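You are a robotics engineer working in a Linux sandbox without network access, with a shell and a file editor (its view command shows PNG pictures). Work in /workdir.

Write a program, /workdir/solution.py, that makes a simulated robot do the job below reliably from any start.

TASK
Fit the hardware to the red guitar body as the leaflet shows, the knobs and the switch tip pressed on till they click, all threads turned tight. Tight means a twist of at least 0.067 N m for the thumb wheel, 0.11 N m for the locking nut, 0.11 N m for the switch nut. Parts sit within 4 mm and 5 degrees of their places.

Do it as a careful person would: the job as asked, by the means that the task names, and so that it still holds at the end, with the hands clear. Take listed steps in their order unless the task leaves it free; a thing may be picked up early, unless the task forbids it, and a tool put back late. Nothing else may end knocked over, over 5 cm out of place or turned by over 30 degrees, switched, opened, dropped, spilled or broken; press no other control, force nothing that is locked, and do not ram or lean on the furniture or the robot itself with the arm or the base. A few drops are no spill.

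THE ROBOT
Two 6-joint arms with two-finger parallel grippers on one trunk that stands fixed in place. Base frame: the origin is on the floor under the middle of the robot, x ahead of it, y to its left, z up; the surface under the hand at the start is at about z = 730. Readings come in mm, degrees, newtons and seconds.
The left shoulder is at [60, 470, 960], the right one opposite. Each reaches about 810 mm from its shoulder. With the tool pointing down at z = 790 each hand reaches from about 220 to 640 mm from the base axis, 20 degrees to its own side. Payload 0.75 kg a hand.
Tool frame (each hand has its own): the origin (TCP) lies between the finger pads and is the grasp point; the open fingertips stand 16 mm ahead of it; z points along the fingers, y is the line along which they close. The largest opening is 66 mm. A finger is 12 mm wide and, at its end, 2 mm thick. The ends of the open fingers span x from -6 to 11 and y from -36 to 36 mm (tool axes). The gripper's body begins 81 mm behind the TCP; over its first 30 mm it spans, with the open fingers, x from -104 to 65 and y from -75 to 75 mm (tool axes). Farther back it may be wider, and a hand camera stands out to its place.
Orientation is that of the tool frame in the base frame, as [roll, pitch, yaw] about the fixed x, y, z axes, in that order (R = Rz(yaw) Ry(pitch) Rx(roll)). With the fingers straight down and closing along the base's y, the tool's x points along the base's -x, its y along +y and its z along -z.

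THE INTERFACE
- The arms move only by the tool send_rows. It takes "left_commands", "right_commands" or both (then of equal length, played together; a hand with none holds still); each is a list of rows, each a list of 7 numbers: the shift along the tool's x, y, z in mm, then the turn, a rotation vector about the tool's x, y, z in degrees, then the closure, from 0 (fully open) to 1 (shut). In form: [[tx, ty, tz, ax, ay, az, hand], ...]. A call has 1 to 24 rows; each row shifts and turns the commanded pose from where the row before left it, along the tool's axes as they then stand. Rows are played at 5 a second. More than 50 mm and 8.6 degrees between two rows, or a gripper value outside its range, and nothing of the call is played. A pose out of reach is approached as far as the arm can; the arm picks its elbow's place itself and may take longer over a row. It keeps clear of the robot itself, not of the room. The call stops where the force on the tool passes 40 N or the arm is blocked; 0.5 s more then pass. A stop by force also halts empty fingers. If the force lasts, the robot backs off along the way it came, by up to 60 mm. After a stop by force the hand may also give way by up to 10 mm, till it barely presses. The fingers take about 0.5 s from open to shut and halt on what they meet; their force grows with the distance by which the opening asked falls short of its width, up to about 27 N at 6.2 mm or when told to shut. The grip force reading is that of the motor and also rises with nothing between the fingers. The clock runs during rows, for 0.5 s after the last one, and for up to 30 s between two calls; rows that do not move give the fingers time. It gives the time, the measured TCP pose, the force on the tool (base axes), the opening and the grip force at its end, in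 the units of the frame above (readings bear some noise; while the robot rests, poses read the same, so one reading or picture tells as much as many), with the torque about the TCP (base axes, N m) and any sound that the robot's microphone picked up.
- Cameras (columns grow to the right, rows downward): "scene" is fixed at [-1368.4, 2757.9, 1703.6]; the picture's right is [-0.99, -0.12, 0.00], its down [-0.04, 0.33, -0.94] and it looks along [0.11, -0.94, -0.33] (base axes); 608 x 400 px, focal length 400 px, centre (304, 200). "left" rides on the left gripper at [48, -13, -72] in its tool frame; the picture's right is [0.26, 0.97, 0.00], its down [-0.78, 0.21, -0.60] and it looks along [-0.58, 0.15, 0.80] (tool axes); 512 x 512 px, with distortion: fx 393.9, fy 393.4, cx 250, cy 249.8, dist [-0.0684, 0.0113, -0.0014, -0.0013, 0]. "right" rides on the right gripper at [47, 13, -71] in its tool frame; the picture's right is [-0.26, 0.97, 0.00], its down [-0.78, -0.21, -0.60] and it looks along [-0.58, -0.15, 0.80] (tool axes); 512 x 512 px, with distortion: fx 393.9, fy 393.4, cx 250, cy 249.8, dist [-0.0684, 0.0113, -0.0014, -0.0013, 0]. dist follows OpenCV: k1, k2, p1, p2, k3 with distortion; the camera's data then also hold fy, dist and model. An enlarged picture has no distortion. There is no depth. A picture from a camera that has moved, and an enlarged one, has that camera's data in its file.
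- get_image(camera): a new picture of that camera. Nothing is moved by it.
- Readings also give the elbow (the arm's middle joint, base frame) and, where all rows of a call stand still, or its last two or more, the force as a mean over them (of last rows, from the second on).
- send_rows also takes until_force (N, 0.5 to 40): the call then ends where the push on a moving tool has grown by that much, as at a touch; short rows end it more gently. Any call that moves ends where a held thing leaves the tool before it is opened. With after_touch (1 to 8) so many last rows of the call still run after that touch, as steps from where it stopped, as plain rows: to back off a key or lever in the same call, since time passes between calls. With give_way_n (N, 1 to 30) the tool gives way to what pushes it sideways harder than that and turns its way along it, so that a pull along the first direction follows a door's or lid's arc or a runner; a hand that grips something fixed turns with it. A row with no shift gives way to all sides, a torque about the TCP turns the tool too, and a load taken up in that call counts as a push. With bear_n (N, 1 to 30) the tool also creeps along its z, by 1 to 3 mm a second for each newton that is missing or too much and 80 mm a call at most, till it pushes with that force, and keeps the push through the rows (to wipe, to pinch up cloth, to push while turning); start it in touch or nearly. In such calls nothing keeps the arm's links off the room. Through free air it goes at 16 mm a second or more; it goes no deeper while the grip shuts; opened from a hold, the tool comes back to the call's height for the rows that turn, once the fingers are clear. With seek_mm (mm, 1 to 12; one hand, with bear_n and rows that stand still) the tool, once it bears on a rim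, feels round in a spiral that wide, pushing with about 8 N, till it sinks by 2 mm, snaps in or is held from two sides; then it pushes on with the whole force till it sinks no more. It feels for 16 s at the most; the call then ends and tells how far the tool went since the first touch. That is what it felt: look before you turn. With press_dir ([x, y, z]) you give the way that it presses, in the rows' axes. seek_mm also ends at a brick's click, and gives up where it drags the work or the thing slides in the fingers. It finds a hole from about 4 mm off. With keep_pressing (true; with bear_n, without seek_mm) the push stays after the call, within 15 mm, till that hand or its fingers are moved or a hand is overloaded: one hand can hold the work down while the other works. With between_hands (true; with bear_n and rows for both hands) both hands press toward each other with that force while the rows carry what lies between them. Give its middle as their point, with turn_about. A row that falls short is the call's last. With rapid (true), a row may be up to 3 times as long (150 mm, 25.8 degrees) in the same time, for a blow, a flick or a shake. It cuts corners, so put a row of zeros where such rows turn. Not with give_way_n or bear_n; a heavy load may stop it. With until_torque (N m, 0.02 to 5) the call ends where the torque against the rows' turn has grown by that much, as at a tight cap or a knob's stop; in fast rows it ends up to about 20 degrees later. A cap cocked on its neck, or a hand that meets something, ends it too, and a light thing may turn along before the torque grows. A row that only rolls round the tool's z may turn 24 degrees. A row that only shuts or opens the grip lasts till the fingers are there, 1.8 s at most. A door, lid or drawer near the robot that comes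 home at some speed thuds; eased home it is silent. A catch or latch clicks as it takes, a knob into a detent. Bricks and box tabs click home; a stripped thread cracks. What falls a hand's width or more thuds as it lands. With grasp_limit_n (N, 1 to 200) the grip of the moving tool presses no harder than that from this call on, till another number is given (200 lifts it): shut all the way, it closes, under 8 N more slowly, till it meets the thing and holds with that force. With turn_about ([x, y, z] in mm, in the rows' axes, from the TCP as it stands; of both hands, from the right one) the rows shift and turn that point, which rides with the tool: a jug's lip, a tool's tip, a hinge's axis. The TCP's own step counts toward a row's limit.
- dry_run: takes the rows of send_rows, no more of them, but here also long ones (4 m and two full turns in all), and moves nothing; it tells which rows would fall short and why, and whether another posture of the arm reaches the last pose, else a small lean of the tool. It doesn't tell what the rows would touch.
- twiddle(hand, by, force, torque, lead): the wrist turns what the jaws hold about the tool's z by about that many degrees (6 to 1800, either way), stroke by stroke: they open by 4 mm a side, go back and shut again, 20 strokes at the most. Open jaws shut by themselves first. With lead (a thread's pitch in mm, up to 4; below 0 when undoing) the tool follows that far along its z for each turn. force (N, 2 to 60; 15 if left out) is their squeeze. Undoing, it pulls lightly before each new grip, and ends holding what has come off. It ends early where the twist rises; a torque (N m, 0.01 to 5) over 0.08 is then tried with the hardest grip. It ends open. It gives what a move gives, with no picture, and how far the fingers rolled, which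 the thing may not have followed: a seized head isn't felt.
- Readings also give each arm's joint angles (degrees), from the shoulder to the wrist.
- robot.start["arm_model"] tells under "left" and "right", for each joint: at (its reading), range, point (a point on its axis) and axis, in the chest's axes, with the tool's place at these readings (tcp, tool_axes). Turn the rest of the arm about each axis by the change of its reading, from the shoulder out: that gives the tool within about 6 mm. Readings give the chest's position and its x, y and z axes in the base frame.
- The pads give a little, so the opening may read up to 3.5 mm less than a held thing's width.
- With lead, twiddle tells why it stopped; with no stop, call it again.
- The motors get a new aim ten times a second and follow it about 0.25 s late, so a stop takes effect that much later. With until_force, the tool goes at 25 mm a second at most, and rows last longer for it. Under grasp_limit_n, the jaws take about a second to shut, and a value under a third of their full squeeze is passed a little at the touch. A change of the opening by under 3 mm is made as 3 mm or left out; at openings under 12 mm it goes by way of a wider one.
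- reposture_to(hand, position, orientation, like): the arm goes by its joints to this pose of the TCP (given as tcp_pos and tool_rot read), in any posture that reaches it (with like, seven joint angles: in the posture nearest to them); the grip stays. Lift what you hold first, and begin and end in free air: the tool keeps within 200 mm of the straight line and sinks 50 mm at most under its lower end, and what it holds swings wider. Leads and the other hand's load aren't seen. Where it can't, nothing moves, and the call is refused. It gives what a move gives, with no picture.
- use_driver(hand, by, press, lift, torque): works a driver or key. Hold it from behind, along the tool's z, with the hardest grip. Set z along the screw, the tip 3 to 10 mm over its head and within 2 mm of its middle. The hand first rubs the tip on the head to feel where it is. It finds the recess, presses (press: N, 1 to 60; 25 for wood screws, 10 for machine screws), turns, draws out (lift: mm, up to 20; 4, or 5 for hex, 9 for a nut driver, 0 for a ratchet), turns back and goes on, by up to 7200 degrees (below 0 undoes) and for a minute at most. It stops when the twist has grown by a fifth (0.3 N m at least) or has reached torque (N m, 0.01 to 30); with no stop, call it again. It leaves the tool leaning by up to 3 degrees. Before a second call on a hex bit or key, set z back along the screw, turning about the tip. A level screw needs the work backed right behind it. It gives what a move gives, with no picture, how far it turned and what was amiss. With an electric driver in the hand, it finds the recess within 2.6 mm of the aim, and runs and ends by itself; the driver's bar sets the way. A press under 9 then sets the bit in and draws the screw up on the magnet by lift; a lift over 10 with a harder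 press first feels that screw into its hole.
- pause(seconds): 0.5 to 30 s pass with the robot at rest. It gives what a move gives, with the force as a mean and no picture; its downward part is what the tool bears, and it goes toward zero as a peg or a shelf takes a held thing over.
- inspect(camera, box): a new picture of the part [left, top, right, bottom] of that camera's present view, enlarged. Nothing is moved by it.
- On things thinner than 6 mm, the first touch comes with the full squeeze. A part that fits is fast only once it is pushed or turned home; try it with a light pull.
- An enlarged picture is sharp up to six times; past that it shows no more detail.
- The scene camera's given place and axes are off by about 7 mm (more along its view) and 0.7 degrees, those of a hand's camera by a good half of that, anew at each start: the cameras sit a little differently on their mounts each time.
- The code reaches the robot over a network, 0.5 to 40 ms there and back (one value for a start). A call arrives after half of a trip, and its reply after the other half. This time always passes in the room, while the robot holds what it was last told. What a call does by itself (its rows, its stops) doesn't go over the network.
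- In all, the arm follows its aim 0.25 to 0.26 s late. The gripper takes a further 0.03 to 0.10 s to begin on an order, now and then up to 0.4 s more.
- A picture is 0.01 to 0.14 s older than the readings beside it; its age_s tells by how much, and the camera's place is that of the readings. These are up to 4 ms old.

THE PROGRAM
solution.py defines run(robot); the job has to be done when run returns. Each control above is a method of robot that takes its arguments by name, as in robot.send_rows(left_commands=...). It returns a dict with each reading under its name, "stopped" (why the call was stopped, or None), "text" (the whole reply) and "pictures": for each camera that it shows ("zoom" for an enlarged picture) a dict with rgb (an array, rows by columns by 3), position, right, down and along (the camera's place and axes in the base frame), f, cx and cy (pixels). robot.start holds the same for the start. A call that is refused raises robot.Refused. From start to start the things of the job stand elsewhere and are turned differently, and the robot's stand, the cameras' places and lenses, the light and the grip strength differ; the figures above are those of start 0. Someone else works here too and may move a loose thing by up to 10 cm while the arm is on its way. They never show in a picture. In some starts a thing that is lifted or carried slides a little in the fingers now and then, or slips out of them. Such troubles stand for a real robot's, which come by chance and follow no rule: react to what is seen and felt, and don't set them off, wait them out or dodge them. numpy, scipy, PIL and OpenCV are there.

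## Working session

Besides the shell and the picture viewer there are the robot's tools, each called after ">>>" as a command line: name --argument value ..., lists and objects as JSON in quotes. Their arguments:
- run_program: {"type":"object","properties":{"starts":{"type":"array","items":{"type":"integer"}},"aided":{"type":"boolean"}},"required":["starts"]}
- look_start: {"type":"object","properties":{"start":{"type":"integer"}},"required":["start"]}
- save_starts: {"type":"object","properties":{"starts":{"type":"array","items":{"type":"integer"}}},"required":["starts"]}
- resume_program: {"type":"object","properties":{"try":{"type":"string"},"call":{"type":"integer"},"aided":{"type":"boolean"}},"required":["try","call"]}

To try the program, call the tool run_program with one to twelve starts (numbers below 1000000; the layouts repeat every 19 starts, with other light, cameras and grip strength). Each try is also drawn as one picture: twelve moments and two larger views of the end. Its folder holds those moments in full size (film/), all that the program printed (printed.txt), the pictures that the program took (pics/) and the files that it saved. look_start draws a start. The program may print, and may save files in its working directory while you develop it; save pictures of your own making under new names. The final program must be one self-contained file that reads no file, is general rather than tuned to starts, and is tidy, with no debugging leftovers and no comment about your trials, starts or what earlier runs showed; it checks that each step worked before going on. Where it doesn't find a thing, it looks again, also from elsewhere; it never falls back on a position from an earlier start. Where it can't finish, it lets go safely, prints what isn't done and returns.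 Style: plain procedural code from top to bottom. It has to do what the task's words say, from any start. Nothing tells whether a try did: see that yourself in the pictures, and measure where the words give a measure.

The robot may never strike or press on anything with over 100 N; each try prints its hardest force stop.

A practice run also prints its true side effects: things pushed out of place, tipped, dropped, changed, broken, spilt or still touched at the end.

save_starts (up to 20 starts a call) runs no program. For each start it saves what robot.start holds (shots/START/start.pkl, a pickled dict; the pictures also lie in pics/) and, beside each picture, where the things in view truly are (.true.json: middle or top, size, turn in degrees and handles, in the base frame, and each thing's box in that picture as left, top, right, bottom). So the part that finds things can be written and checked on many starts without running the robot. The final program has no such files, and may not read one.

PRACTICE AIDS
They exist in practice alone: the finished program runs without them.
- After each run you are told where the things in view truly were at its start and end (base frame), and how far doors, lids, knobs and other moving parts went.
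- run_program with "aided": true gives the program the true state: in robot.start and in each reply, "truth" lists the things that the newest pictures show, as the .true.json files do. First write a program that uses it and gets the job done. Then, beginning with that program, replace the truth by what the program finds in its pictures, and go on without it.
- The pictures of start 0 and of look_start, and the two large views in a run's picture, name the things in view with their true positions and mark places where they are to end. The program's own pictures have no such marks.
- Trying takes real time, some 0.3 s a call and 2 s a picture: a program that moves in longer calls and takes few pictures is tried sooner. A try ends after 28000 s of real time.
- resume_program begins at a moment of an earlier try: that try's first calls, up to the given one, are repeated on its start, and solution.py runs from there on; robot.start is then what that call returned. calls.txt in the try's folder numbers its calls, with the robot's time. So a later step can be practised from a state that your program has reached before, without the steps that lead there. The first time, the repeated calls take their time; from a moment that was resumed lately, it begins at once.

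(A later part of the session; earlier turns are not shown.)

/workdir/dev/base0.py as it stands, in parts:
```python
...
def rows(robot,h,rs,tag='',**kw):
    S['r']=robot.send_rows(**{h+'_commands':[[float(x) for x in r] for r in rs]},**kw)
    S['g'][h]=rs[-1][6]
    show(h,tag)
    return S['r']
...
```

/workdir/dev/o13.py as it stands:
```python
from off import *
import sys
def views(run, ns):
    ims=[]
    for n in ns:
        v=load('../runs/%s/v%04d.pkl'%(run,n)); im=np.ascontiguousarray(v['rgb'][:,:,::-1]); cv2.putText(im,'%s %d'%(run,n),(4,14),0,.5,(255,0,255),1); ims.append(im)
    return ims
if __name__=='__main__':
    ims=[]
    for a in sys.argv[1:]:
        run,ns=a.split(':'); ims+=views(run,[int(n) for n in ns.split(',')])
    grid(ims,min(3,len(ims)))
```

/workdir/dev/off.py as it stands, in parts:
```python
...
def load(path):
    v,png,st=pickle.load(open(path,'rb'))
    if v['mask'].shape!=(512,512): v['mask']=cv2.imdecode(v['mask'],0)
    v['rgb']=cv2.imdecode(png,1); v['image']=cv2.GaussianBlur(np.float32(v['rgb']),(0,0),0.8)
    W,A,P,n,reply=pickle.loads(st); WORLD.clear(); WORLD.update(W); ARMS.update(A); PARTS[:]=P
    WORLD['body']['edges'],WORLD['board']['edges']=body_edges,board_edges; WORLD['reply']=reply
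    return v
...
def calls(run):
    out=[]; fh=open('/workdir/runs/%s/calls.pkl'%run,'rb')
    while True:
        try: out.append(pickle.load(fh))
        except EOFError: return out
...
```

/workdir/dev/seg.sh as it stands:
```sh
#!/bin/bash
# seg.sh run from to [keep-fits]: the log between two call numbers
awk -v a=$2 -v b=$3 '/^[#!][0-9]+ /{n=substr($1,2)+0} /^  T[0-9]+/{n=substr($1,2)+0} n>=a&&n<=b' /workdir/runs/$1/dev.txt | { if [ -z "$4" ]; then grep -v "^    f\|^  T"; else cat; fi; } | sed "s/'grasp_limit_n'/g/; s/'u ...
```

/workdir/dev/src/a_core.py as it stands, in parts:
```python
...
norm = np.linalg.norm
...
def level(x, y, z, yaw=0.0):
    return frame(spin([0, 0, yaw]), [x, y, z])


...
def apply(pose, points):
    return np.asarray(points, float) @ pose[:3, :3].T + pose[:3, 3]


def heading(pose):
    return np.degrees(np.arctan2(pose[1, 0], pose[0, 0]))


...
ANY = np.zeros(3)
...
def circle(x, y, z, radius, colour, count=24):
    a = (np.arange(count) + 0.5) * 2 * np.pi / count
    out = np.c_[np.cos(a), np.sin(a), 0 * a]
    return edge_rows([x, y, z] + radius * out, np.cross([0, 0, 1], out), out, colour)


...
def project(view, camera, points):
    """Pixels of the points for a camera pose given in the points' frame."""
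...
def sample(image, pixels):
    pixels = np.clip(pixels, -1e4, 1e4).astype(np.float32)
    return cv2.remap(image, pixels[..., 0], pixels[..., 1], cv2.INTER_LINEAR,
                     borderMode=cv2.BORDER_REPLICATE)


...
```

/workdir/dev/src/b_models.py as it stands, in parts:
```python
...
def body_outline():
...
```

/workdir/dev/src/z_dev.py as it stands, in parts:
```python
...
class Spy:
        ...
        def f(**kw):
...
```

```bash
cd /workdir/dev; W=130 ./seg.sh 048_start13 828 860 1 | grep -v "^ f.*body"; python3 o13.py 048_start13:853,855,857
```

```text
#828 1286s r [617.0 -365.8 770.2] F[2.1 0.5 2.0] o65.9/0.1 
 T829 [614.0 -368.0 749.0] y-81.0 t0 | [630.0 -467.0 749.0] y-81.0 t0 |
 f0829 ring 136 0.82 [-0.03 -0.06 0.05 -0.18 0.13 0. ] [ 610.85 -368. 745.32] 9.3
 f0829 ring 136 0.82 [-0.96 -0.29 0.05 -0.13 0.09 -0.09] [ 610.9 -368.04 745.24] 9.3
#830 1288s r [614.9 -365.0 760.4] F[-7.9 -1.1 1.4] o65.9/0.0 
#831 1290s r [616.7 -366.4 762.2] F[-6.9 -1.5 2.8] o65.9/0.1 
 T832 [614.0 -368.0 749.0] y-81.0 t0 | [630.0 -467.0 749.0] y-81.0 t0 |
 f0832 ring 138 0.79 [-0.03 -0.08 -0.07 -0.09 0.34 0. ] [ 610.71 -367.68 745.33] 9.3
 f0832 ring 138 0.82 [-0.75 -0.29 -0.05 -0.06 0.32 -0.08] [ 610.74 -367.69 745.25] 9.3
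#833 1291s r [618.1 -366.6 763.7] F[-6.6 -1.4 0.1] o65.9/0.0 
#834 1292s {g: 200} r [619.5 -365.8 763.7] F[9.5 2.6 -0.4] o45.9/22.7 
#835 1294s r [620.8 -365.7 796.8] F[2.5 0.9 -5.1] o45.9/22.8 
 T836 [617.0 -368.0 783.0] y-81.0 t0 | [630.0 -467.0 749.0] y-81.0 t0 |
 f0836 ring 122 0.58 [-0.22 1.33 -0.43 -2.21 0.35 0.01] [ 612.82 -367.44 779.8 ] 9.0
 f0836 ring 125 0.63 [-0.22 0.02 0. -1.74 0.08 -1.29] [ 613.33 -367.63 778.51] 9.4
 in tool [ 4. 0.09 17.61] [ -0.03 0.01 -57.3 ]
= pick right pickup ring -> True calls 825-836 t=1294 cpu 0.5
#837 1299s r [358.0 -90.5 874.1] F[0.7 1.3 2.0] o45.9/22.7 
 T838 [355.0 -96.0 859.0] y-85.0 t2 | [630.0 -467.0 749.0] y-81.0 t0 |
 f0838 ring 124 0.79 [-0.26 0.09 -0.01 0.02 -0.05 0.09] [352.21 -93.87 855.16] 5.7
 in tool [ 3.98 0.04 17.53] [ -0.12 0.27 -57.3 ]
#839 1301s r [356.1 -83.0 836.6] F[1.4 0.9 2.4] o45.9/23.1 
 T840 [353.0 -89.0 821.0] y-84.0 t1 |
 f0840 ring 123 0.83 [-0.22 -0.04 -0.03 0. 0.01 0.06] [350.22 -86.74 818.05] 5.8
 in tool [ 3.98 0.05 17.46] [ -0.09 0.49 -57.3 ]
#841 1304s r [358.9 -83.2 816.8] F[0.0 0.5 3.3] o45.9/22.9 
#842 1306s r [356.6 -84.0 811.1] F[1.5 2.7 2.6] o45.9/23.2 
#843 1308s r [358.5 -83.4 811.5] F[-0.8 0.5 2.8] o45.9/22.8 
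 over [ 0.36 0.39 14.41] [ 0.05 0.11 57.3 ]
#844 1309s r [358.9 -83.3 809.2] F[0.1 0.9 2.0] o45.9/23.0 
#845 1310s r [359.2 -83.3 807.7] F[0.0 0.8 6.2] o45.9/23.1 
#846 1311s r [359.3 -83.1 806.5] F[-1.0 0.0 6.3] o45.9/22.2 
#847 1312s r [359.6 -82.8 804.4] F[-0.5 -0.6 5.6] o45.9/23.4 
#848 1312s r [359.8 -82.9 802.4] F[-3.1 -2.2 12.8] o45.9/23.1 
 down [1.71 0.76 5.28] [-0.17 -0.08 57.3 ]
= seat right pickup ring -> True calls 836-848 t=1312 cpu 0.3
#849 1313s r [359.7 -83.0 802.7] F[-1.1 -1.0 -1.1] o45.9/23.4 
#850 1314s {g: 200} r [359.6 -83.3 802.8] F[-2.4 -2.4 -1.5] o51.0/0.1 
#851 1316s r [360.2 -84.3 848.7] F[0.5 2.2 -5.3] o51.0/0.0 
= fasten right pickup ring -> True calls 848-851 t=1316 cpu 0.0
#852 1320s r [338.3 -101.5 867.5] F[1.1 1.8 3.3] o65.9/0.0 
 T853 [357.0 -90.0 788.0] y-85.0 t7 |
 f0853 ring 148 0.77 [ 0.98 7.09 -0.16 1.48 0.71 4.84] [353.24 -86.66 783.82] 5.5
#854 1323s r [353.4 -117.8 884.5] F[0.6 1.6 3.9] o65.9/0.1 
 T855 [357.0 -90.0 788.0] y-85.0 t7 |
 f0855 ring 148 0.70 [ 0.98 5.91 -0.76 1.09 1.34 4.44] [352.49 -86.42 783.16] 4.8
#856 1328s r [320.8 -83.9 885.4] F[0.8 1.0 3.0] o65.9/0.2 
 T857 [357.0 -90.0 788.0] y-85.0 t7 | [630.0 -467.0 749.0] y-81.0 t0 |
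 f0857 ring 148 0.83 [-1.97 7.22 -0.03 1.47 0.21 5.41] [353.28 -86.72 784.83] 5.5
#858 1332s r [318.6 -119.5 922.8] F[0.6 1.6 2.8] o65.9/0.0 
 T859 [357.0 -90.0 788.0] y-85.0 t7 |
 f0859 ring 148 0.76 [ 1.48 6.54 -0.29 2.04 1.27 3.53] [353.76 -86.31 782.58] 5.3
= in_place right pickup ring -> False calls 851-859 t=1332 cpu 0.5
#860 1335s r [307.1 -149.6 983.2] F[0.1 1.4 3.3] o65.9/0.1 
```

View /workdir/pics/m1.png

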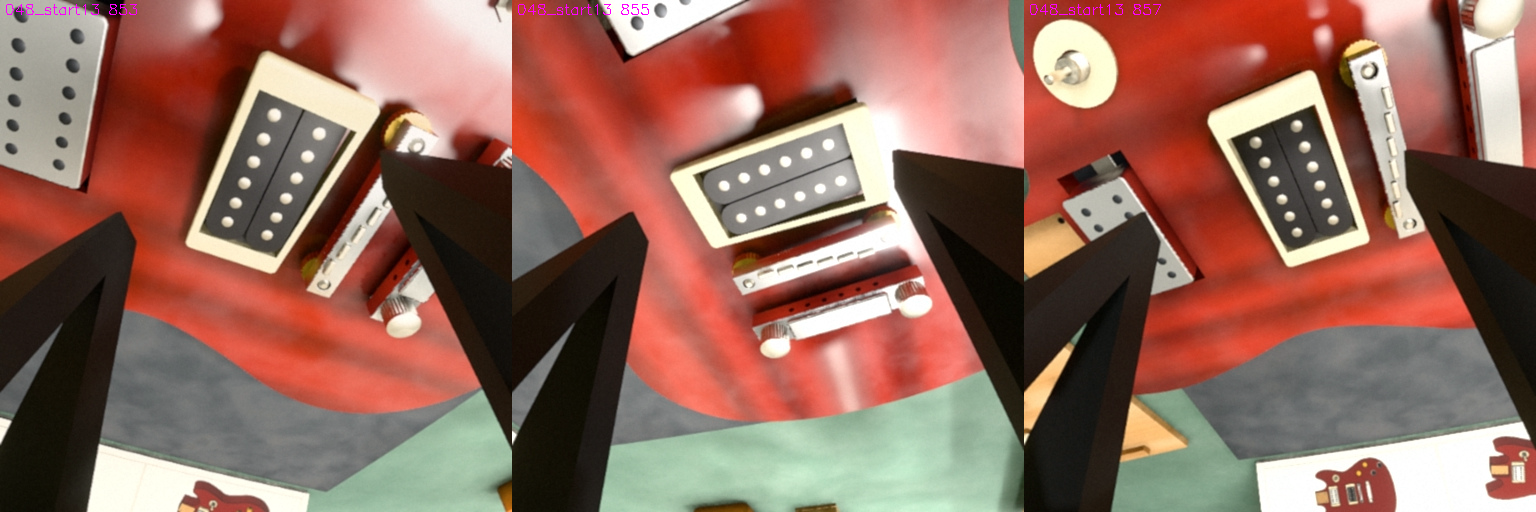

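```bash
cd /workdir/dev; W=130 ./seg.sh 048_start9 995 1036 1 | grep -v "^ f.*board\|^#" | head -70; echo; W=130 ./seg.sh 048_start9 1120 1164 1 | grep -v "^ f.*body"
```

```text
 T996 [254.0 -46.0 787.0] y-39.0 t1 | [214.0 -10.0 787.0] y-4.0 t1 |
 f0996 body 321 0.87 [-0.11 0.03 0.28 -0.15 0.07 0.28] [344.7 -43.71 778.02] 6.9
 f0996 knob 126 0.97 [-0.89 0.27 -0.19 -0.13 -0.17 0.52] [211.2 -7.75 778.82] 6.8
 f0996 knob 126 0.96 [-0.01 0.01 0.04 0.05 0.11 0.01] [211.36 -7.45 778.32] 7.0
= in_place right volume knob -> True calls 994-996 t=1510 cpu 0.2
= install volume knob -> True calls 908-996 t=1510 cpu 1.5
== checkpoint i14 996
 T998 [377.0 -429.0 747.0] y-82.0 t0 | [393.0 -539.0 747.0] y-82.0 t0 |
 f0998 knob 126 0.94 [-0. 0.01 0. -0.03 -0.03 -0. ] [ 378.33 -424.54 739.4 ] 8.2
 f0998 knob 126 0.94 [-0. 0.01 0. -0.03 -0.03 -0. ] [ 378.33 -424.54 739.4 ] 8.2
 f0998 knob 126 0.44 [-0. -0. -0. 2.08 4.49 0. ] [ 376.81 -427.26 739.4 ] 8.2
 f0998 knob 126 0.94 [ 0. 0. 0. 0.08 -0.05 -0.31] [ 378.44 -424.54 739.09] 8.2
 f0998 knob 126 0.94 [ 0. 0. 0. 0.08 -0.05 -0.31] [ 378.44 -424.54 739.09] 8.2
 f0998 knob 126 0.48 [-0. -0. -0. 1.59 4.6 2.13] [ 376.31 -427.23 741.53] 8.2
 T1001 [377.0 -429.0 747.0] y-82.0 t0 | [393.0 -539.0 747.0] y-82.0 t0 |
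 f1001 knob 126 0.87 [ 0.01 0. -0. -0.2 -0.03 -0. ] [ 378.14 -424.6 739.4 ] 8.2
 f1001 knob 126 0.87 [ 0. 0. -0. -0.17 -0.04 -0.05] [ 378.17 -424.6 739.35] 8.2
 T1003 [377.0 -429.0 747.0] y-82.0 t0 |
 f1003 knob 126 0.85 [ 0.01 0. 0. 0.09 0.17 -0. ] [ 378.2 -424.42 739.4 ] 8.2
 f1003 knob 126 0.84 [ 0. 0. 0. 0.21 0.15 -0.22] [ 378.33 -424.42 739.18] 8.2
= pick right tone knob -> False calls 996-1004 t=1524 cpu 0.5
 T1006 [377.0 -429.0 747.0] y-82.0 t0 | [393.0 -539.0 747.0] y-82.0 t0 |
= find_again right board -> True calls 1004-1006 t=1527 cpu 1.0
 [ 501.23 -433.92 739.19] 9.0 [ 0.05 -0.01] 6
 T1008 [377.0 -429.0 747.0] y-82.0 t0 | [393.0 -539.0 747.0] y-82.0 t0 |
 f1008 knob 0 0.00 [-0. -0. -0. 0. -0. 0.] [254.31 35.53 780.32] 6.7
 f1008 knob 126 0.98 [-0.04 0.04 -0. 0.54 0.61 -0.2 ] [ 378.76 -424.33 739.1 ] 9.0
 f1008 knob 126 0.97 [-0.03 0.03 -0. -0.96 -0.8 -0.13] [ 378.87 -424.32 738.87] -0.0
 f1008 knob 96 0.97 [-0.05 -0.01 -0. 7.26 -5.1 0.15] [ 396.08 -535.12 739.15] -0.0
 f1008 knob 126 0.21 [-0. 0.02 -0. -2.48 -2.03 -0.32] [ 474.85 -371.55 738.68] -0.0
 f1008 knob 126 0.25 [-0. 0.02 0. -0.04 2.85 -0.03] [ 492.28 -429.66 738.97] 0.0
= find_part tone knob -> True calls 1006-1008 t=1531 cpu 0.3
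 T1010 [377.0 -429.0 747.0] y-82.0 t0 | [393.0 -539.0 747.0] y-82.0 t0 |
 f1010 knob 126 0.92 [-0. 0.01 0. -0.02 -0.01 -0. ] [ 377.97 -424.27 739.51] 8.0
 f1010 knob 126 0.92 [-0. 0. 0. -2.01 -0. -0. ] [ 377.97 -424.27 739.51] 8.0
 f1010 knob 126 0.91 [-0. 0.01 0. 5.98 -1.01 -0. ] [ 377.97 -424.27 739.51] 8.0
 f1010 knob 126 0.94 [-0. 0. 0. 0.18 -0.03 -0.36] [ 378.17 -424.27 739.15] 8.0
 f1010 knob 126 0.94 [-0. 0. 0. -1.79 -0.04 -0.41] [ 378.2 -424.27 739.1 ] 8.0
 f1010 knob 126 0.94 [-0. 0. 0. 6.13 -1.03 -0.28] [ 378.12 -424.27 739.23] 8.0
 T1013 [377.0 -429.0 747.0] y-82.0 t0 | [393.0 -539.0 747.0] y-82.0 t0 |
 f1013 knob 126 0.87 [ 0.02 0. 0. 0.09 -0.22 -0. ] [ 378.09 -424.48 739.51] 8.0
 f1013 knob 126 0.87 [ 0. 0. 0. 0.16 -0.24 -0.11] [ 378.16 -424.49 739.39] 8.0
 T1016 [377.0 -429.0 747.0] y-82.0 t0 |
 f1016 knob 126 0.86 [ 0.01 0.01 0. -0.03 -0.1 -0. ] [ 378.07 -424.59 739.51] 8.0
 f1016 knob 126 0.89 [ 0. 0. -0. 0.03 -0.12 -0.11] [ 378.14 -424.59 739.4 ] 8.0
= pick right tone knob -> False calls 1008-1017 t=1546 cpu 0.4
 T1019 [377.0 -429.0 747.0] y-82.0 t0 | [393.0 -539.0 747.0] y-82.0 t0 |
= find_again right board -> True calls 1017-1019 t=1549 cpu 1.4
 [ 501.33 -433.81 739.18] 9.0 [ 0.05 -0.03] 6
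 T1021 [377.0 -429.0 747.0] y-82.0 t0 | [393.0 -539.0 747.0] y-82.0 t0 |
 f1021 knob 0 0.00 [ 0. 0. -0. 0. 0. 0.] [254.33 35.64 780.32] 6.7
 f1021 knob 126 0.98 [-0.02 0.04 -0. 0.55 0.73 -0.18] [ 378.86 -424.13 739.1 ] 9.0
 f1021 knob 126 0.98 [-0.03 0.03 -0. -1. -0.67 -0.09] [ 378.93 -424.1 738.91] -0.0
 f1021 knob 104 0.53 [ 0. 0.04 -0. 4.99 -2.75 0.52] [ 393.92 -532.68 739.52] -0.0
 f1021 knob 126 0.26 [-0. 0.03 0. -0.35 -0.57 -0.39] [ 481.58 -367.01 738.61] 0.0
 f1021 knob 126 0.33 [-0.01 0. -0. 2.09 4.94 0.22] [ 494.52 -427.49 739.22] -0.0
= find_part tone knob -> True calls 1019-1021 t=1553 cpu 0.3
 T1023 [377.0 -429.0 747.0] y-82.0 t0 | [393.0 -539.0 747.0] y-82.0 t0 |
 f1023 knob 126 0.93 [-0. 0. 0. 0.01 0.02 -0. ] [ 378.45 -424.37 739.91] 8.1
 f1023 knob 126 0.93 [-0. 0. 0. -1.99 0.01 -0. ] [ 378.45 -424.38 739.91] 8.1
 f1023 knob 126 0.93 [-0.01 0. -0. 6. -0.98 -0. ] [ 378.44 -424.37 739.91] 8.1
 f1023 knob 126 0.93 [-0. 0. 0. 0.2 -0.02 -0.35] [ 378.65 -424.38 739.56] 8.1
 f1023 knob 126 0.94 [-0. 0. 0. -1.76 -0.02 -0.4 ] [ 378.68 -424.38 739.51] 8.1
 f1023 knob 126 0.93 [-0. 0. 0. 6.16 -1.01 -0.29] [ 378.61 -424.38 739.62] 8.1
 T1026 [377.0 -429.0 747.0] y-82.0 t0 | [393.0 -539.0 747.0] y-82.0 t0 |
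 f1026 knob 126 0.84 [ 0.02 -0.01 0. -0.45 -0.01 -0. ] [ 378.01 -424.45 739.91] 8.1
 f1026 knob 126 0.87 [ 0. 0. 0. -0.13 -0.09 -0.59] [ 378.33 -424.48 739.32] 8.1
 T1028 [377.0 -429.0 747.0] y-82.0 t0 | [393.0 -539.0 747.0] y-82.0 t0 |
 f1028 knob 126 0.87 [ 0.02 -0. -0. 0.12 -0.03 -0. ] [ 378.14 -424.46 739.91] 8.1
 f1028 knob 126 0.90 [ 0. 0. 0. 0.41 -0.12 -0.5 ] [ 378.43 -424.51 739.41] 8.1

 T1120 [251.0 28.0 787.0] y-19.0 t1 | [214.0 62.0 787.0] y3.0 t1 |
 f1120 knob 126 0.89 [-2.01 0.96 0.02 -0.32 -0.34 -0.1 ] [210.71 63.98 777.9 ] 7.8
 f1120 knob 126 0.89 [-0.02 0.01 0.12 -0.19 -0.07 0.01] [210.8 64.26 778. ] 7.9
= in_place right tone knob -> True calls 1118-1120 t=1686 cpu 0.2
= install tone knob -> True calls 1072-1120 t=1686 cpu 1.2
== checkpoint i16 1120
#1121 1692s r [503.1 -494.5 829.2] F[0.6 0.0 3.0] o33.0/0.1 
#1122 1692s r [503.0 -494.5 829.0] F[1.5 0.8 3.0] o33.0/0.1 
 T1123 [509.0 -503.0 749.0] y-82.0 t0 |
 f1123 board 88 0.91 [ 0.33 -0.28 -0.16 0.92 -0.9 -1.15] [ 501.81 -433.73 738.03] 9.0
 f1123 tip 47 0.85 [ 0.01 0.01 -0. -0.01 -0.22 0. ] [ 511.97 -498.14 737.6 ] -3.4
 f1123 tip 47 0.85 [ 0.01 0.01 -0. -3.01 -0.19 0. ] [ 511.96 -498.12 737.6 ] -3.4
 f1123 tip 45 0.18 [-0. 0. 0. -0.06 -1.33 0. ] [ 523.35 -507.96 737.6 ] -3.4
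 f1123 tip 47 0.89 [ 0. 0. -0. -0.75 0.05 2.2 ] [ 511.24 -497.83 739.79] -3.4
 f1123 tip 47 0.91 [ 0. 0. -0. -3.57 -0.01 1.72] [ 511.42 -497.91 739.32] -3.4
 f1123 tip 45 0.16 [-0. 0. 0. -0.06 -1.26 0.18] [ 523.35 -507.89 737.78] -3.4
#1124 1695s r [500.9 -500.4 767.5] F[0.7 0.8 2.4] o33.0/0.1 
#1125 1697s r [512.3 -502.7 764.2] F[1.7 -0.3 3.2] o33.0/0.0 
 T1126 [509.0 -503.0 749.0] y-82.0 t0 |
 f1126 tip 46 0.65 [ 0. 0.01 -0. -0.23 -0.06 0. ] [ 511.73 -498.19 737.6 ] -3.4
 f1126 tip 46 0.74 [ 0. 0. 0. -1.39 0.29 2.99] [ 510.6 -497.77 740.58] -3.4
#1127 1699s r [512.2 -502.3 760.9] F[1.1 -0.2 3.1] o33.0/0.1 
#1128 1701s r [512.3 -502.8 760.5] F[1.1 -0.4 2.9] o33.0/0.1 
 T1129 [509.0 -503.0 749.0] y-82.0 t0 |
 f1129 tip 46 0.67 [ 0. 0.02 0. -0.06 -0.05 0. ] [ 511.67 -498.23 737.6 ] -3.4
 f1129 tip 46 0.78 [ 0. 0. 0. -1.35 0.39 2.86] [ 510.41 -497.73 740.46] -3.4
#1130 1702s r [512.5 -502.9 760.9] F[-1.9 -0.2 0.6] o33.0/0.1 
#1131 1703s {g: 200} r [512.7 -502.8 761.1] F[-3.5 -0.4 0.6] o9.6/33.5 
#1132 1705s r [522.0 -503.9 794.8] F[0.9 0.3 -4.3] o9.6/33.2 
 T1133 [518.0 -504.0 783.0] y-82.0 t1 |
 f1133 tip 21 0.90 [-0.02 1.3 0. -0.48 -0.31 0. ] [ 520.8 -499.02 771.87] -3.2
 in tool [ 3.16 -0.31 22.83] [ -1.57 -0. -57.28]
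= pick right switch tip -> True calls 1120-1133 t=1705 cpu 0.4
#1134 1710s r [294.2 -161.1 908.3] F[1.0 0.5 2.8] o9.6/33.0 
 T1135 [291.0 -163.0 897.0] y-24.0 t4 |
 f1135 tip 21 0.76 [-0.01 1.67 0. -0.14 -0.1 0. ] [ 290.64 -158.87 885.05] 54.7
 in tool [ 3.3 -0.41 22.83] [ -3.24 -0. -57.21]
#1136 1712s r [270.6 -178.4 864.2] F[-0.9 0.9 2.2] o9.6/33.0 
 T1137 [268.0 -180.0 853.0] y-24.0 t4 |
 f1137 tip 22 0.64 [-0.04 -1.02 0. 0.22 0.05 0. ] [ 267.29 -176.17 841.04] 54.5
 in tool [ 3.07 -0.37 22.84] [ -2.22 0.05 -57.26]
#1138 1715s r [274.2 -173.9 832.4] F[0.4 0.2 3.2] o9.6/32.9 
#1139 1717s r [278.1 -168.2 828.3] F[0.0 0.8 3.2] o9.6/33.0 
#1140 1719s r [279.7 -168.5 829.7] F[1.2 0.3 2.6] o9.6/32.8 
#1141 1721s r [278.3 -167.8 829.7] F[-0.2 0.6 2.7] o9.6/32.5 
#1142 1723s r [278.7 -167.6 829.4] F[0.0 0.8 3.8] o9.6/33.2 
 over [-0.22 0.57 29.77] [-0.15 -0.1 57.3 ]
#1143 1724s r [279.0 -167.5 827.5] F[-0.5 0.4 3.4] o9.6/33.0 
#1144 1725s r [278.9 -167.7 824.7] F[0.4 1.3 3.2] o9.6/33.3 
#1145 1726s r [279.3 -167.8 823.2] F[0.2 0.4 4.6] o9.6/33.3 
#1146 1727s r [279.4 -167.7 821.9] F[-0.5 0.0 7.4] o9.6/33.5 
#1147 1728s r [279.6 -167.8 820.1] F[0.0 -1.5 9.9] o9.6/33.0 
 down [ 0.56 0.24 20.46] [-0.23 -0.16 57.3 ]
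= seat right switch tip -> True calls 1133-1147 t=1728 cpu 0.4
#1148 1729s r [279.7 -167.0 818.7] F[-1.7 -1.1 12.3] o9.6/33.0 
#1149 1729s r [280.2 -166.7 816.7] F[-0.2 -1.2 9.0] o9.6/33.1 
!1150 1730s r [280.1 -166.8 814.5] F[0.3 -0.9 8.9] o9.6/33.3 {'heard': 'snap'}
#1151 1731s r [280.1 -166.9 814.3] F[3.9 4.3 -2.8] o9.6/32.6 
#1152 1732s {g: 200} r [279.1 -168.4 812.9] F[2.6 5.4 -2.8] o22.4/0.0 
#1153 1734s r [284.2 -160.4 856.7] F[0.3 0.0 -5.1] o22.4/0.0 
= fasten right switch tip -> True calls 1147-1153 t=1734 cpu 0.0
#1154 1737s r [266.5 -185.4 890.2] F[0.7 0.5 2.7] o65.6/0.1 
 T1155 [277.0 -169.0 803.0] y-24.0 t2 |
 f1155 tip 45 0.47 [-1.04 0.79 0. -0.45 0.02 2.35] [ 275.57 -166.27 794.14] 7.9
#1156 1741s r [281.5 -200.4 904.6] F[0.0 -0.1 2.9] o65.6/0.1 
 T1157
 f1157 tip 46 0.50 [-0.97 0.04 -0. -0.03 -0.28 1.4 ] [ 275.88 -166.48 793.86] 7.9
#1158 1746s r [247.1 -170.5 903.3] F[0.2 0.5 2.7] o65.6/0.1 
 T1159 [277.0 -169.0 803.0] y-24.0 t2 |
 f1159 tip 46 0.50 [ 0.27 1.26 0. -0.78 0.6 2.24] [ 275.1 -165.69 794.55] 7.8
#1160 1750s r [250.1 -197.1 943.2] F[0.2 1.7 3.1] o65.6/0.2 
 T1161 [277.0 -169.0 803.0] y-24.0 t2 |
 f1161 tip 47 0.49 [-0.81 0.94 0. -0.41 0.25 1.64] [ 275.91 -166.12 793.4 ] 7.9
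= in_place right switch tip -> False calls 1153-1161 t=1750 cpu 0.6
#1162 1753s r [241.6 -228.2 978.6] F[3.9 4.5 1.2] o65.6/0.1 
 T1163 [277.0 -169.0 803.0] y-24.0 t2 |
 f1163 tip 46 0.59 [-0. -0.01 0. -1.16 -0.17 -1.14] [ 275.15 -166.64 796.6 ] 7.9
 f1163 tip 0 0.00 [-0. 0. 0. 0. 0. 0.] [ 511.99 -497.93 737.6 ] 9.0
 f1163 tip 46 0.48 [-0.01 0.01 0. 6.19 -0.44 0.47] [ 416.4 -261.26 730.47] 0.0
 f1163 tip 45 0.29 [-0.01 -0.01 0. -3.51 -2.28 -0.28] [313.71 -59.1 776.84] 0.0
 f1163 tip 44 0.48 [-0. -0. -0. 1.03 3.24 0.31] [310.75 -38.57 777.27] -0.0
 f1163 tip 45 0.31 [-0. -0.01 0. -0.11 2.17 0.18] [390.6 -27.64 778.88] 0.0
 f1163 tip 57 0.33 [-0. -0.01 0. -3.52 0.42 -0.04] [ 241.69 -227.4 775.56] 0.0
 f1163 tip 45 0.29 [ 0. 0.01 -0. 5.52 -2.79 0.4 ] [ 397.74 -187.11 779.17] -0.0
 f1163 tip 45 0.47 [ 0.01 0.01 -0. 1.96 5.34 0.5 ] [296.67 -15.48 777.13] -0.0
#1164 1757s r [221.5 -219.1 940.5] F[0.9 0.0 2.5] o65.6/0.0 
```

```bash
cd /workdir/dev; W=130 ./seg.sh 048_start9 997 1046 | head -60; python3 o13.py 048_start9:1003,1155,1161
```

```text
#997 1514s r [371.0 -426.3 830.3] F[0.5 0.5 2.8] o48.0/0.0 
#999 1517s r [366.7 -427.2 767.3] F[1.8 0.3 3.4] o48.0/0.1 
#1000 1519s r [380.0 -426.6 762.5] F[1.1 0.7 3.5] o48.0/0.1 
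#1002 1521s r [379.3 -427.6 759.4] F[1.3 0.5 3.0] o48.0/0.0 
#1004 1524s r [390.9 -428.2 803.1] F[-0.6 0.7 -5.4] o48.0/0.1 
= pick right tone knob -> False calls 996-1004 t=1524 cpu 0.5
#1005 1527s r [390.2 -459.6 916.2] F[0.6 0.2 2.8] o65.9/0.1 
= find_again right board -> True calls 1004-1006 t=1527 cpu 1.0
 [ 501.23 -433.92 739.19] 9.0 [ 0.05 -0.01] 6
#1007 1531s r [306.7 -444.3 947.6] F[1.4 0.5 2.1] o65.9/0.2 
= find_part tone knob -> True calls 1006-1008 t=1531 cpu 0.3
#1009 1534s r [349.6 -427.7 814.3] F[1.9 0.5 3.7] o48.0/0.1 
#1011 1537s r [368.5 -426.7 762.0] F[1.0 0.4 2.9] o48.0/0.0 
#1012 1539s r [380.0 -427.8 763.6] F[2.0 -0.8 3.0] o48.0/0.1 
#1014 1541s r [379.2 -426.8 758.1] F[1.2 0.5 3.0] o48.0/0.1 
#1015 1543s r [379.7 -427.0 759.5] F[1.5 0.1 2.5] o48.0/0.1 
#1017 1546s r [390.8 -427.3 802.7] F[0.0 0.5 -4.4] o48.0/0.0 
= pick right tone knob -> False calls 1008-1017 t=1546 cpu 0.4
#1018 1549s r [390.7 -460.0 916.7] F[-0.3 0.3 2.7] o65.9/0.0 
= find_again right board -> True calls 1017-1019 t=1549 cpu 1.4
 [ 501.33 -433.81 739.18] 9.0 [ 0.05 -0.03] 6
#1020 1553s r [307.1 -443.7 947.4] F[0.0 0.8 2.8] o65.9/0.1 
= find_part tone knob -> True calls 1019-1021 t=1553 cpu 0.3
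#1022 1556s r [349.0 -428.0 814.8] F[0.0 0.4 3.4] o48.0/0.0 
#1024 1559s r [368.4 -426.9 762.3] F[1.2 -0.4 2.8] o48.0/0.1 
#1025 1561s r [380.5 -427.9 762.9] F[0.7 1.0 4.0] o48.0/0.0 
#1027 1563s r [379.8 -427.2 760.6] F[0.9 0.1 3.1] o48.0/0.2 
#1029 1566s r [391.9 -427.3 804.5] F[-0.1 0.3 -5.7] o48.0/0.1 
= pick right tone knob -> False calls 1021-1029 t=1566 cpu 0.4
#1030 1569s r [390.0 -460.7 916.7] F[0.8 -0.7 3.5] o65.9/0.0 
= find_again right board -> True calls 1029-1031 t=1569 cpu 1.2
 [ 501.42 -433.74 739.18] 9.0 [ 0.04 -0.04] 6
#1032 1573s r [307.1 -443.2 947.4] F[0.8 0.7 3.8] o65.9/0.1 
= find_part tone knob -> True calls 1031-1033 t=1573 cpu 0.3
#1034 1576s r [348.9 -428.5 814.7] F[1.0 0.6 2.9] o48.0/0.0 
#1036 1579s r [368.8 -427.3 762.0] F[1.0 0.8 3.0] o48.0/0.0 
#1037 1581s r [380.7 -427.0 763.7] F[1.0 0.5 2.8] o48.0/0.0 
#1039 1583s r [379.0 -427.4 758.6] F[0.7 0.0 3.4] o48.0/0.0 
#1040 1585s r [379.0 -427.2 758.7] F[1.4 -0.5 3.1] o48.0/0.2 
#1041 1588s r [379.8 -426.8 759.0] F[1.4 1.1 3.3] o48.0/0.1 
#1043 1588s r [379.7 -426.7 759.0] F[-3.0 0.1 1.3] o48.0/0.0 
#1044 1589s {g: 200} r [379.9 -426.4 759.0] F[-2.2 -0.7 0.0] o25.0/33.2 
#1045 1591s r [389.5 -425.9 792.9] F[0.0 -0.9 -4.7] o25.0/33.4 
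 in tool [ 2.74 -0.09 19.35] [ -0. 0.23 -57.3 ]
= pick right tone knob -> True calls 1033-1046 t=1591 cpu 0.5
```

View /workdir/pics/m1.png

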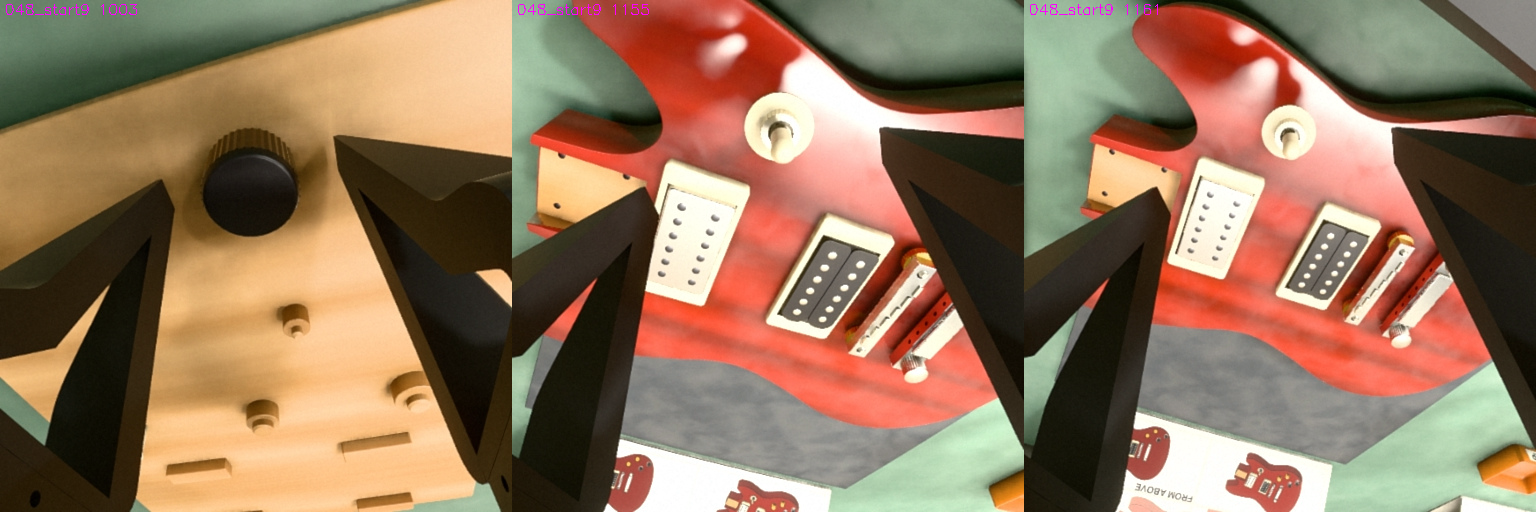

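```bash
cd /workdir/dev; cat > t10.py <<'E'
from off import *
import re,sys
# colour statistics of all knobs fitted in logged views
out=[]
for d in sorted(glob.glob('../runs/048*')):
    cur=None;seen=set()
    for l in open(d+'/dev.txt'):
        if l.startswith('== checkpoint i'): cur=int(l.split()[2][1:])
        m=re.match(r'\s+f(\d+) knob (\d+) ([\d.]+) \[.*?\] \[(.*?)\] ',l)
        if m and cur in (12,13,14,15) and float(m.group(3))>.8 and int(m.group(2))>100:
            n=int(m.group(1)); p=np.array(m.group(4).split(),float)
            key=(n,round(p[0]/10),round(p[1]/10))
            if key in seen: continue
            seen.add(key)
            v=load(d+'/v%04d.pkl'%n)
            tr=[t for t in v['truth'] if t['name'].endswith('knob')]
            if not tr: continue
            t=min(tr,key=lambda t:norm(np.array(t['centre'][:2])-p[:2]))
            if norm(np.array(t['centre'][:2])-p[:2])>12: continue
            top=apply(level(*p),circle(0,0,16,7,ANY)[:,:3])
            c=np.median(sample(v['image'],project(v,v['camera'],top[None]))[0],0)
            out.append(('volume' in t['name'],(c[0]-c[2])/(c[0]+c[2]+30),*c,d[8:],n))
for g in (True,False):
    o=sorted([x for x in out if x[0]==g],key=lambda x:x[1],reverse=not g)
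    print(g,len(o))
    for x in o[:8]+o[-2:]: print('  %.2f %3.0f %3.0f %3.0f %s %d'%x[1:])
print(sorted(((max(x[2:5]),x[0]) for x in out if x[0]))[:5], sorted(((max(x[2:5]),x[0]) for x in out if not x[0]))[-5:])
E
python3 t10.py
```

```text
True 86
  0.19 254 229 168 048_start7 1089
  0.21 238 202 152 048_start8 1051
  0.22 254 220 157 048_start7 1013
  0.23 254 242 155 048_start10 965
  0.24 242 199 142 048_start9 996
  0.25 254 220 146 048_start9 908
  0.26 229 191 128 048_start4 1041
  0.26 229 191 128 048_start4 1041
  0.82 180 132   5 048_start5 1104
  0.83 185 136   4 048_start5 1300
False 65
  0.21  22  18   9 048_start9 1028
  0.20  21  16   9 048_start9 1001
  0.20  24  19  11 048_start9 1016
  0.20  23  18  11 048_start9 1003
  0.19  23  18  11 048_start9 1026
  0.19  27  25  14 048_start7 1134
  0.19  24  19  12 048_start9 1013
  0.18  23  18  12 048_start9 1038
  -0.01  87  89  89 048_start4 1078
  -0.01  73  76  76 048_start4 1211
[(np.float32(133.90225), True), (np.float32(142.16486), True), (np.float32(148.69772), True), (np.float32(156.80235), True), (np.float32(157.16873), True)] [(np.float32(114.78723), False), (np.float32(116.24793), False), (np.float32(118.29048), False), (np.float32(119.23857), False), (np.float32(121.991165), False)]
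```

```bash
cd /workdir/dev; cat > t11.py <<'E'
from off import *
import sys
for d in sorted(glob.glob('../runs/%s*'%sys.argv[1])):
    row=[];lags=[]
    for i in range(17):
        try: W,A,P,n,r=pickle.load(open(d+'/ck_i%d.pkl'%i,'rb'))
        except: break
        b=W['body']['pose']; lags.append(np.r_[A['right']['lag'],A['left']['lag']])
        if i in (0,2,4,6,9,11,12,13,14,16): row.append('%d:%.0f,%.0f,%.1f(%.0f)'%(i,b[0,3],b[1,3],heading(b),apply(b,body_outline()[:,:3])[:,0].min()))
    print(d[8:],*row); print('   ',np.abs(np.array(lags)[:13]).max(0))
E
python3 t11.py 048; W=130 ./seg.sh 048_start7 938 952
```

```text
048_start10 0:352,-43,7.6(185) 2:350,-45,8.6(182) 4:350,-45,8.8(182) 6:347,-47,9.2(179) 9:347,-47,9.3(179) 11:347,-47,9.2(179) 12:347,-47,9.1(179) 13:347,-47,9.2(179)
    [0.22 0.86 0.58 0.66 0.49 1.48 0.21 0.27 0.28 0.45 0.22 0.44]
048_start13 0:349,-43,5.4(185) 2:348,-44,5.5(184) 4:348,-44,5.5(184) 6:347,-44,5.8(183) 9:345,-44,5.9(181)
    [0.39 0.33 0.68 0.6  0.7  1.09 0.68 0.16 0.4  0.63 0.53 1.31]
048_start16 0:348,-42,5.5(184) 2:348,-42,5.5(183) 4:347,-43,5.5(183) 6:345,-43,6.3(180) 9:344,-45,6.3(179) 11:344,-46,6.7(179) 12:341,-45,5.3(177) 13:339,-41,3.3(177)
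    [0.6  0.65 0.36 0.86 0.49 1.78 0.73 0.12 1.85 0.71 2.17 0.61]
048_start4 0:356,-40,9.8(187) 2:355,-41,10.2(185) 4:355,-41,10.1(185) 6:354,-42,10.3(185) 9:354,-42,10.2(185) 11:355,-43,10.4(185) 12:354,-43,10.3(184) 13:354,-42,10.2(184) 14:353,-43,10.5(184)
    [0.17 0.36 0.41 0.52 0.32 1.17 0.62 0.26 1.12 0.48 1.09 0.92]
048_start5 0:357,-42,10.4(188) 2:357,-43,10.4(187) 4:357,-43,10.6(187) 6:354,-44,11.2(183) 9:354,-44,11.2(184) 11:353,-45,11.4(183) 12:353,-45,11.1(183) 13:354,-44,11.1(183)
    [0.41 0.57 1.27 0.52 0.62 1.61 0.29 0.13 0.31 0.56 0.4  0.48]
048_start7 0:357,-42,11.9(186) 2:356,-44,12.3(185) 4:356,-43,12.3(185) 6:353,-45,13.2(180) 9:353,-44,13.2(180) 11:352,-45,13.6(179) 12:351,-45,12.9(179) 13:351,-44,12.6(179) 14:351,-44,12.8(179)
    [0.26 0.45 0.86 0.87 0.91 1.51 0.33 0.16 0.46 0.91 0.65 0.54]
048_start8 0:353,-42,10.6(183) 2:352,-43,10.8(182) 4:352,-43,10.9(182) 6:349,-43,11.5(178) 9:349,-43,11.4(178) 11:349,-43,11.6(178) 12:348,-44,11.3(177) 13:348,-43,11.1(178)
    [0.6  0.46 0.74 0.58 0.47 1.66 0.08 0.23 0.24 0.75 0.45 0.36]
048_start9 0:348,-42,6.7(182) 2:348,-43,6.7(183) 4:348,-43,6.7(183) 6:347,-44,7.4(180) 9:346,-44,7.4(180) 11:347,-44,7.4(180) 12:345,-44,6.9(179) 13:345,-44,6.7(179) 14:345,-44,6.9(179) 16:343,-45,7.8(176)
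    [0.77 0.3  0.86 0.73 0.57 1.63 0.29 0.66 0.79 0.59 0.47 0.45]
#938 1458s r [294.1 -169.7 800.7] F[-0.6 -1.0 -1.9] o30.7/0.0 
#939 1460s r [294.1 -169.8 799.4] F[0.6 1.3 2.3] o30.7/0.1 
#940 1462s r [294.1 -168.9 798.3] F[-0.4 1.2 3.5] o30.7/0.0 
#941 1463s r [294.1 -169.0 798.3] F[0.5 0.3 -0.9] o30.7/0.1 
#942 1464s {g: 26} r [294.0 -168.9 798.3] F[-0.9 -1.5 -0.2] o18.2/27.9 
#943 1466s {ut: 0.1} r [294.6 -168.6 798.3] F[0.6 1.3 0.9] o18.0/28.1 
#944 1471s {ut: 0.04} r [294.5 -168.6 798.2] F[0.9 -0.1 0.0] o17.8/27.7 row 14 the torque grew by the amount asked; the commanded 
= run_down right switch nut -> True calls 890-944 t=1471 cpu 0.3
#945 1472s r [294.7 -168.6 798.1] F[-1.9 -0.2 12.2] o17.8/28.2 
#946 1473s r [295.3 -167.8 797.4] F[1.0 1.1 9.5] o30.7/0.8 
!947 1474s r [282.2 -173.3 796.9] F[-0.3 0.2 1.8] o30.7/0.1 row 5 the force on the tool passed its limit at 40 N (the readings are
#948 1476s r [294.6 -171.0 796.9] F[-4.6 -6.8 27.5] o30.7/0.2 
#949 1477s r [294.6 -171.0 797.0] F[-2.2 -2.8 16.4] o30.7/0.0 
#950 1478s {g: 26} r [294.0 -170.4 797.2] F[-0.7 -1.3 14.8] o17.8/28.3 
#951 1479s {ut: 0.11} r [293.8 -170.4 797.3] F[-0.5 -0.7 3.0] o17.8/28.5 row 3 the torque grew by the amount asked; the commanded 
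#952 1480s r [293.9 -170.4 797.2] F[-1.2 -1.4 13.0] o17.8/28.5 
```

```bash
cd /workdir/dev; cat > t12.py <<'E'
from off import *
C={c[0]:c for c in calls('048_start7')}
print(C[944][3]['stopped']); print(C[947][3]['stopped']); print([k for k in C[944][3] if not k.startswith(('left','right','chest'))])
for n in range(925,953):
    if n in C:
        _,name,kw,r=C[n]; rows=np.array(kw['right_commands']); print(n,len(rows),rows[:,:6].sum(0),r['right_tcp_pos'],r['right_wrist_force'],'STOP' if r['stopped'] else '')
E
python3 t12.py; python3 - <<'E'
import json,glob
for s in sorted(glob.glob('/workdir/shots/*'))[:20]:
    f=glob.glob(s+'/pics/*scene*.true.json') or glob.glob(s+'/*scene*.true.json')
    if not f: continue
    t=json.load(open(f[0])); t=t['things'] if isinstance(t,dict) else t
    print(s.split('/')[-1],[(x['name'],x.get('centre'),x.get('size'),x.get('yaw')) for x in t if 'mat' in x['name'] or 'board' in x['name'] or 'body' in x['name']])
E
```

```text
stopped in row 14 (right hand): the torque grew by the amount asked; the commanded pose is now the measured one
stopped in row 5 (right hand): the force on the tool passed its limit at 40 N (the readings are from after the stop); the commanded pose is now the measured one
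['stopped', 'text', 'time_s', 'stopped in row 14 (right hand)']
925 1 [0. 0. 0. 0. 0. 0.] [294.7, -168.8, 800.7] [-0.1, -0.6, -1.0] 
926 13 [   0.    0.    0.    0.    0. -299.] [294.6, -168.4, 800.8] [-0.7, -0.2, -0.7] 
927 1 [0. 0. 0. 0. 0. 0.] [294.7, -168.6, 800.9] [0.7, 1.1, 0.1] 
928 14 [  0.    0.    0.    0.    0.  299.6] [294.6, -168.6, 800.4] [3.5, 2.2, -0.5] 
929 1 [0. 0. 0. 0. 0. 0.] [294.6, -168.6, 800.4] [0.6, 1.9, 0.0] 
930 1 [ 0.17 -0.14  0.2  -0.1   0.1  -0.5 ] [294.6, -168.6, 800.4] [1.3, 1.8, -0.2] 
931 1 [0. 0. 0. 0. 0. 0.] [294.6, -168.6, 800.4] [1.1, 1.1, -1.0] 
932 14 [   0.     0.     0.     0.     0.  -299.3] [294.1, -168.7, 800.6] [-2.2, -2.4, -0.1] 
933 1 [0. 0. 0. 0. 0. 0.] [294.1, -168.8, 800.6] [-2.0, -2.3, -0.1] 
934 14 [  0.    0.    0.    0.    0.  299.7] [294.6, -169.0, 800.2] [-1.3, -2.5, 0.4] 
935 1 [0. 0. 0. 0. 0. 0.] [294.6, -169.0, 800.2] [-0.9, -2.5, -0.2] 
936 1 [-0.4   0.07  0.18 -0.   -0.1  -0.4 ] [294.6, -169.0, 800.2] [-0.2, -0.9, 0.9] 
937 1 [0. 0. 0. 0. 0. 0.] [294.6, -169.0, 800.2] [-0.5, -1.2, -0.8] 
938 14 [   0.     0.     0.     0.     0.  -299.4] [294.1, -169.7, 800.7] [-0.6, -1.0, -1.9] 
939 8 [-2.59  3.37  7.22 -0.55 -0.95  0.75] [294.1, -169.8, 799.4] [0.6, 1.3, 2.3] 
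940 8 [ 0.3  -0.12  0.21  0.03 -0.02 -0.07] [294.1, -168.9, 798.3] [-0.4, 1.2, 3.5] 
941 1 [ 2.48 -3.35 -5.49  0.51  0.75 -0.14] [294.1, -169.0, 798.3] [0.5, 0.3, -0.9] 
942 1 [0. 0. 0. 0. 0. 0.] [294.0, -168.9, 798.3] [-0.9, -1.5, -0.2] 
943 5 [  0.    0.    0.    0.    0.  113.4] [294.6, -168.6, 798.3] [0.6, 1.3, 0.9] 
944 21 [  0.   0.   0.   0.   0. 186.] [294.5, -168.6, 798.2] [0.9, -0.1, 0.0] STOP
945 1 [-0.55 -3.17  6.13  0.3  -0.23  0.57] [294.7, -168.6, 798.1] [-1.9, -0.2, 12.2] 
946 1 [0. 0. 0. 0. 0. 0.] [295.3, -167.8, 797.4] [1.0, 1.1, 9.5] 
947 5 [   0.     0.     0.     0.     0.  -106.7] [282.2, -173.3, 796.9] [-0.3, 0.2, 1.8] STOP
948 8 [ -5.21 -10.15  10.73   0.19  -0.49   0.66] [294.6, -171.0, 796.9] [-4.6, -6.8, 27.5] 
949 1 [ 0.82  0.04 -4.89  0.02 -0.51  0.59] [294.6, -171.0, 797.0] [-2.2, -2.8, 16.4] 
950 1 [0. 0. 0. 0. 0. 0.] [294.0, -170.4, 797.2] [-0.7, -1.3, 14.8] 
951 17 [ 0.  0.  0.  0.  0. 50.] [293.8, -170.4, 797.3] [-0.5, -0.7, 3.0] STOP
952 1 [ 3.15 -0.53  6.12  0.23  0.3   0.57] [293.9, -170.4, 797.2] [-1.2, -1.4, 13.0] 
0 []
1 []
10 []
11 []
12 []
13 []
14 []
15 []
16 [('parts board', [443.0, -422.0, 740.0], [220.0, 300.0, 21.0], -107.0)]
17 []
18 [('guitar body', [557.0, -30.0, 770.0], [426.0, 314.0, 72.0], -90.0)]
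2 []
3 []
4 []
5 []
6 []
7 []
8 [('guitar body', [557.0, -30.0, 770.0], [426.0, 314.0, 72.0], -90.0)]
9 []
```

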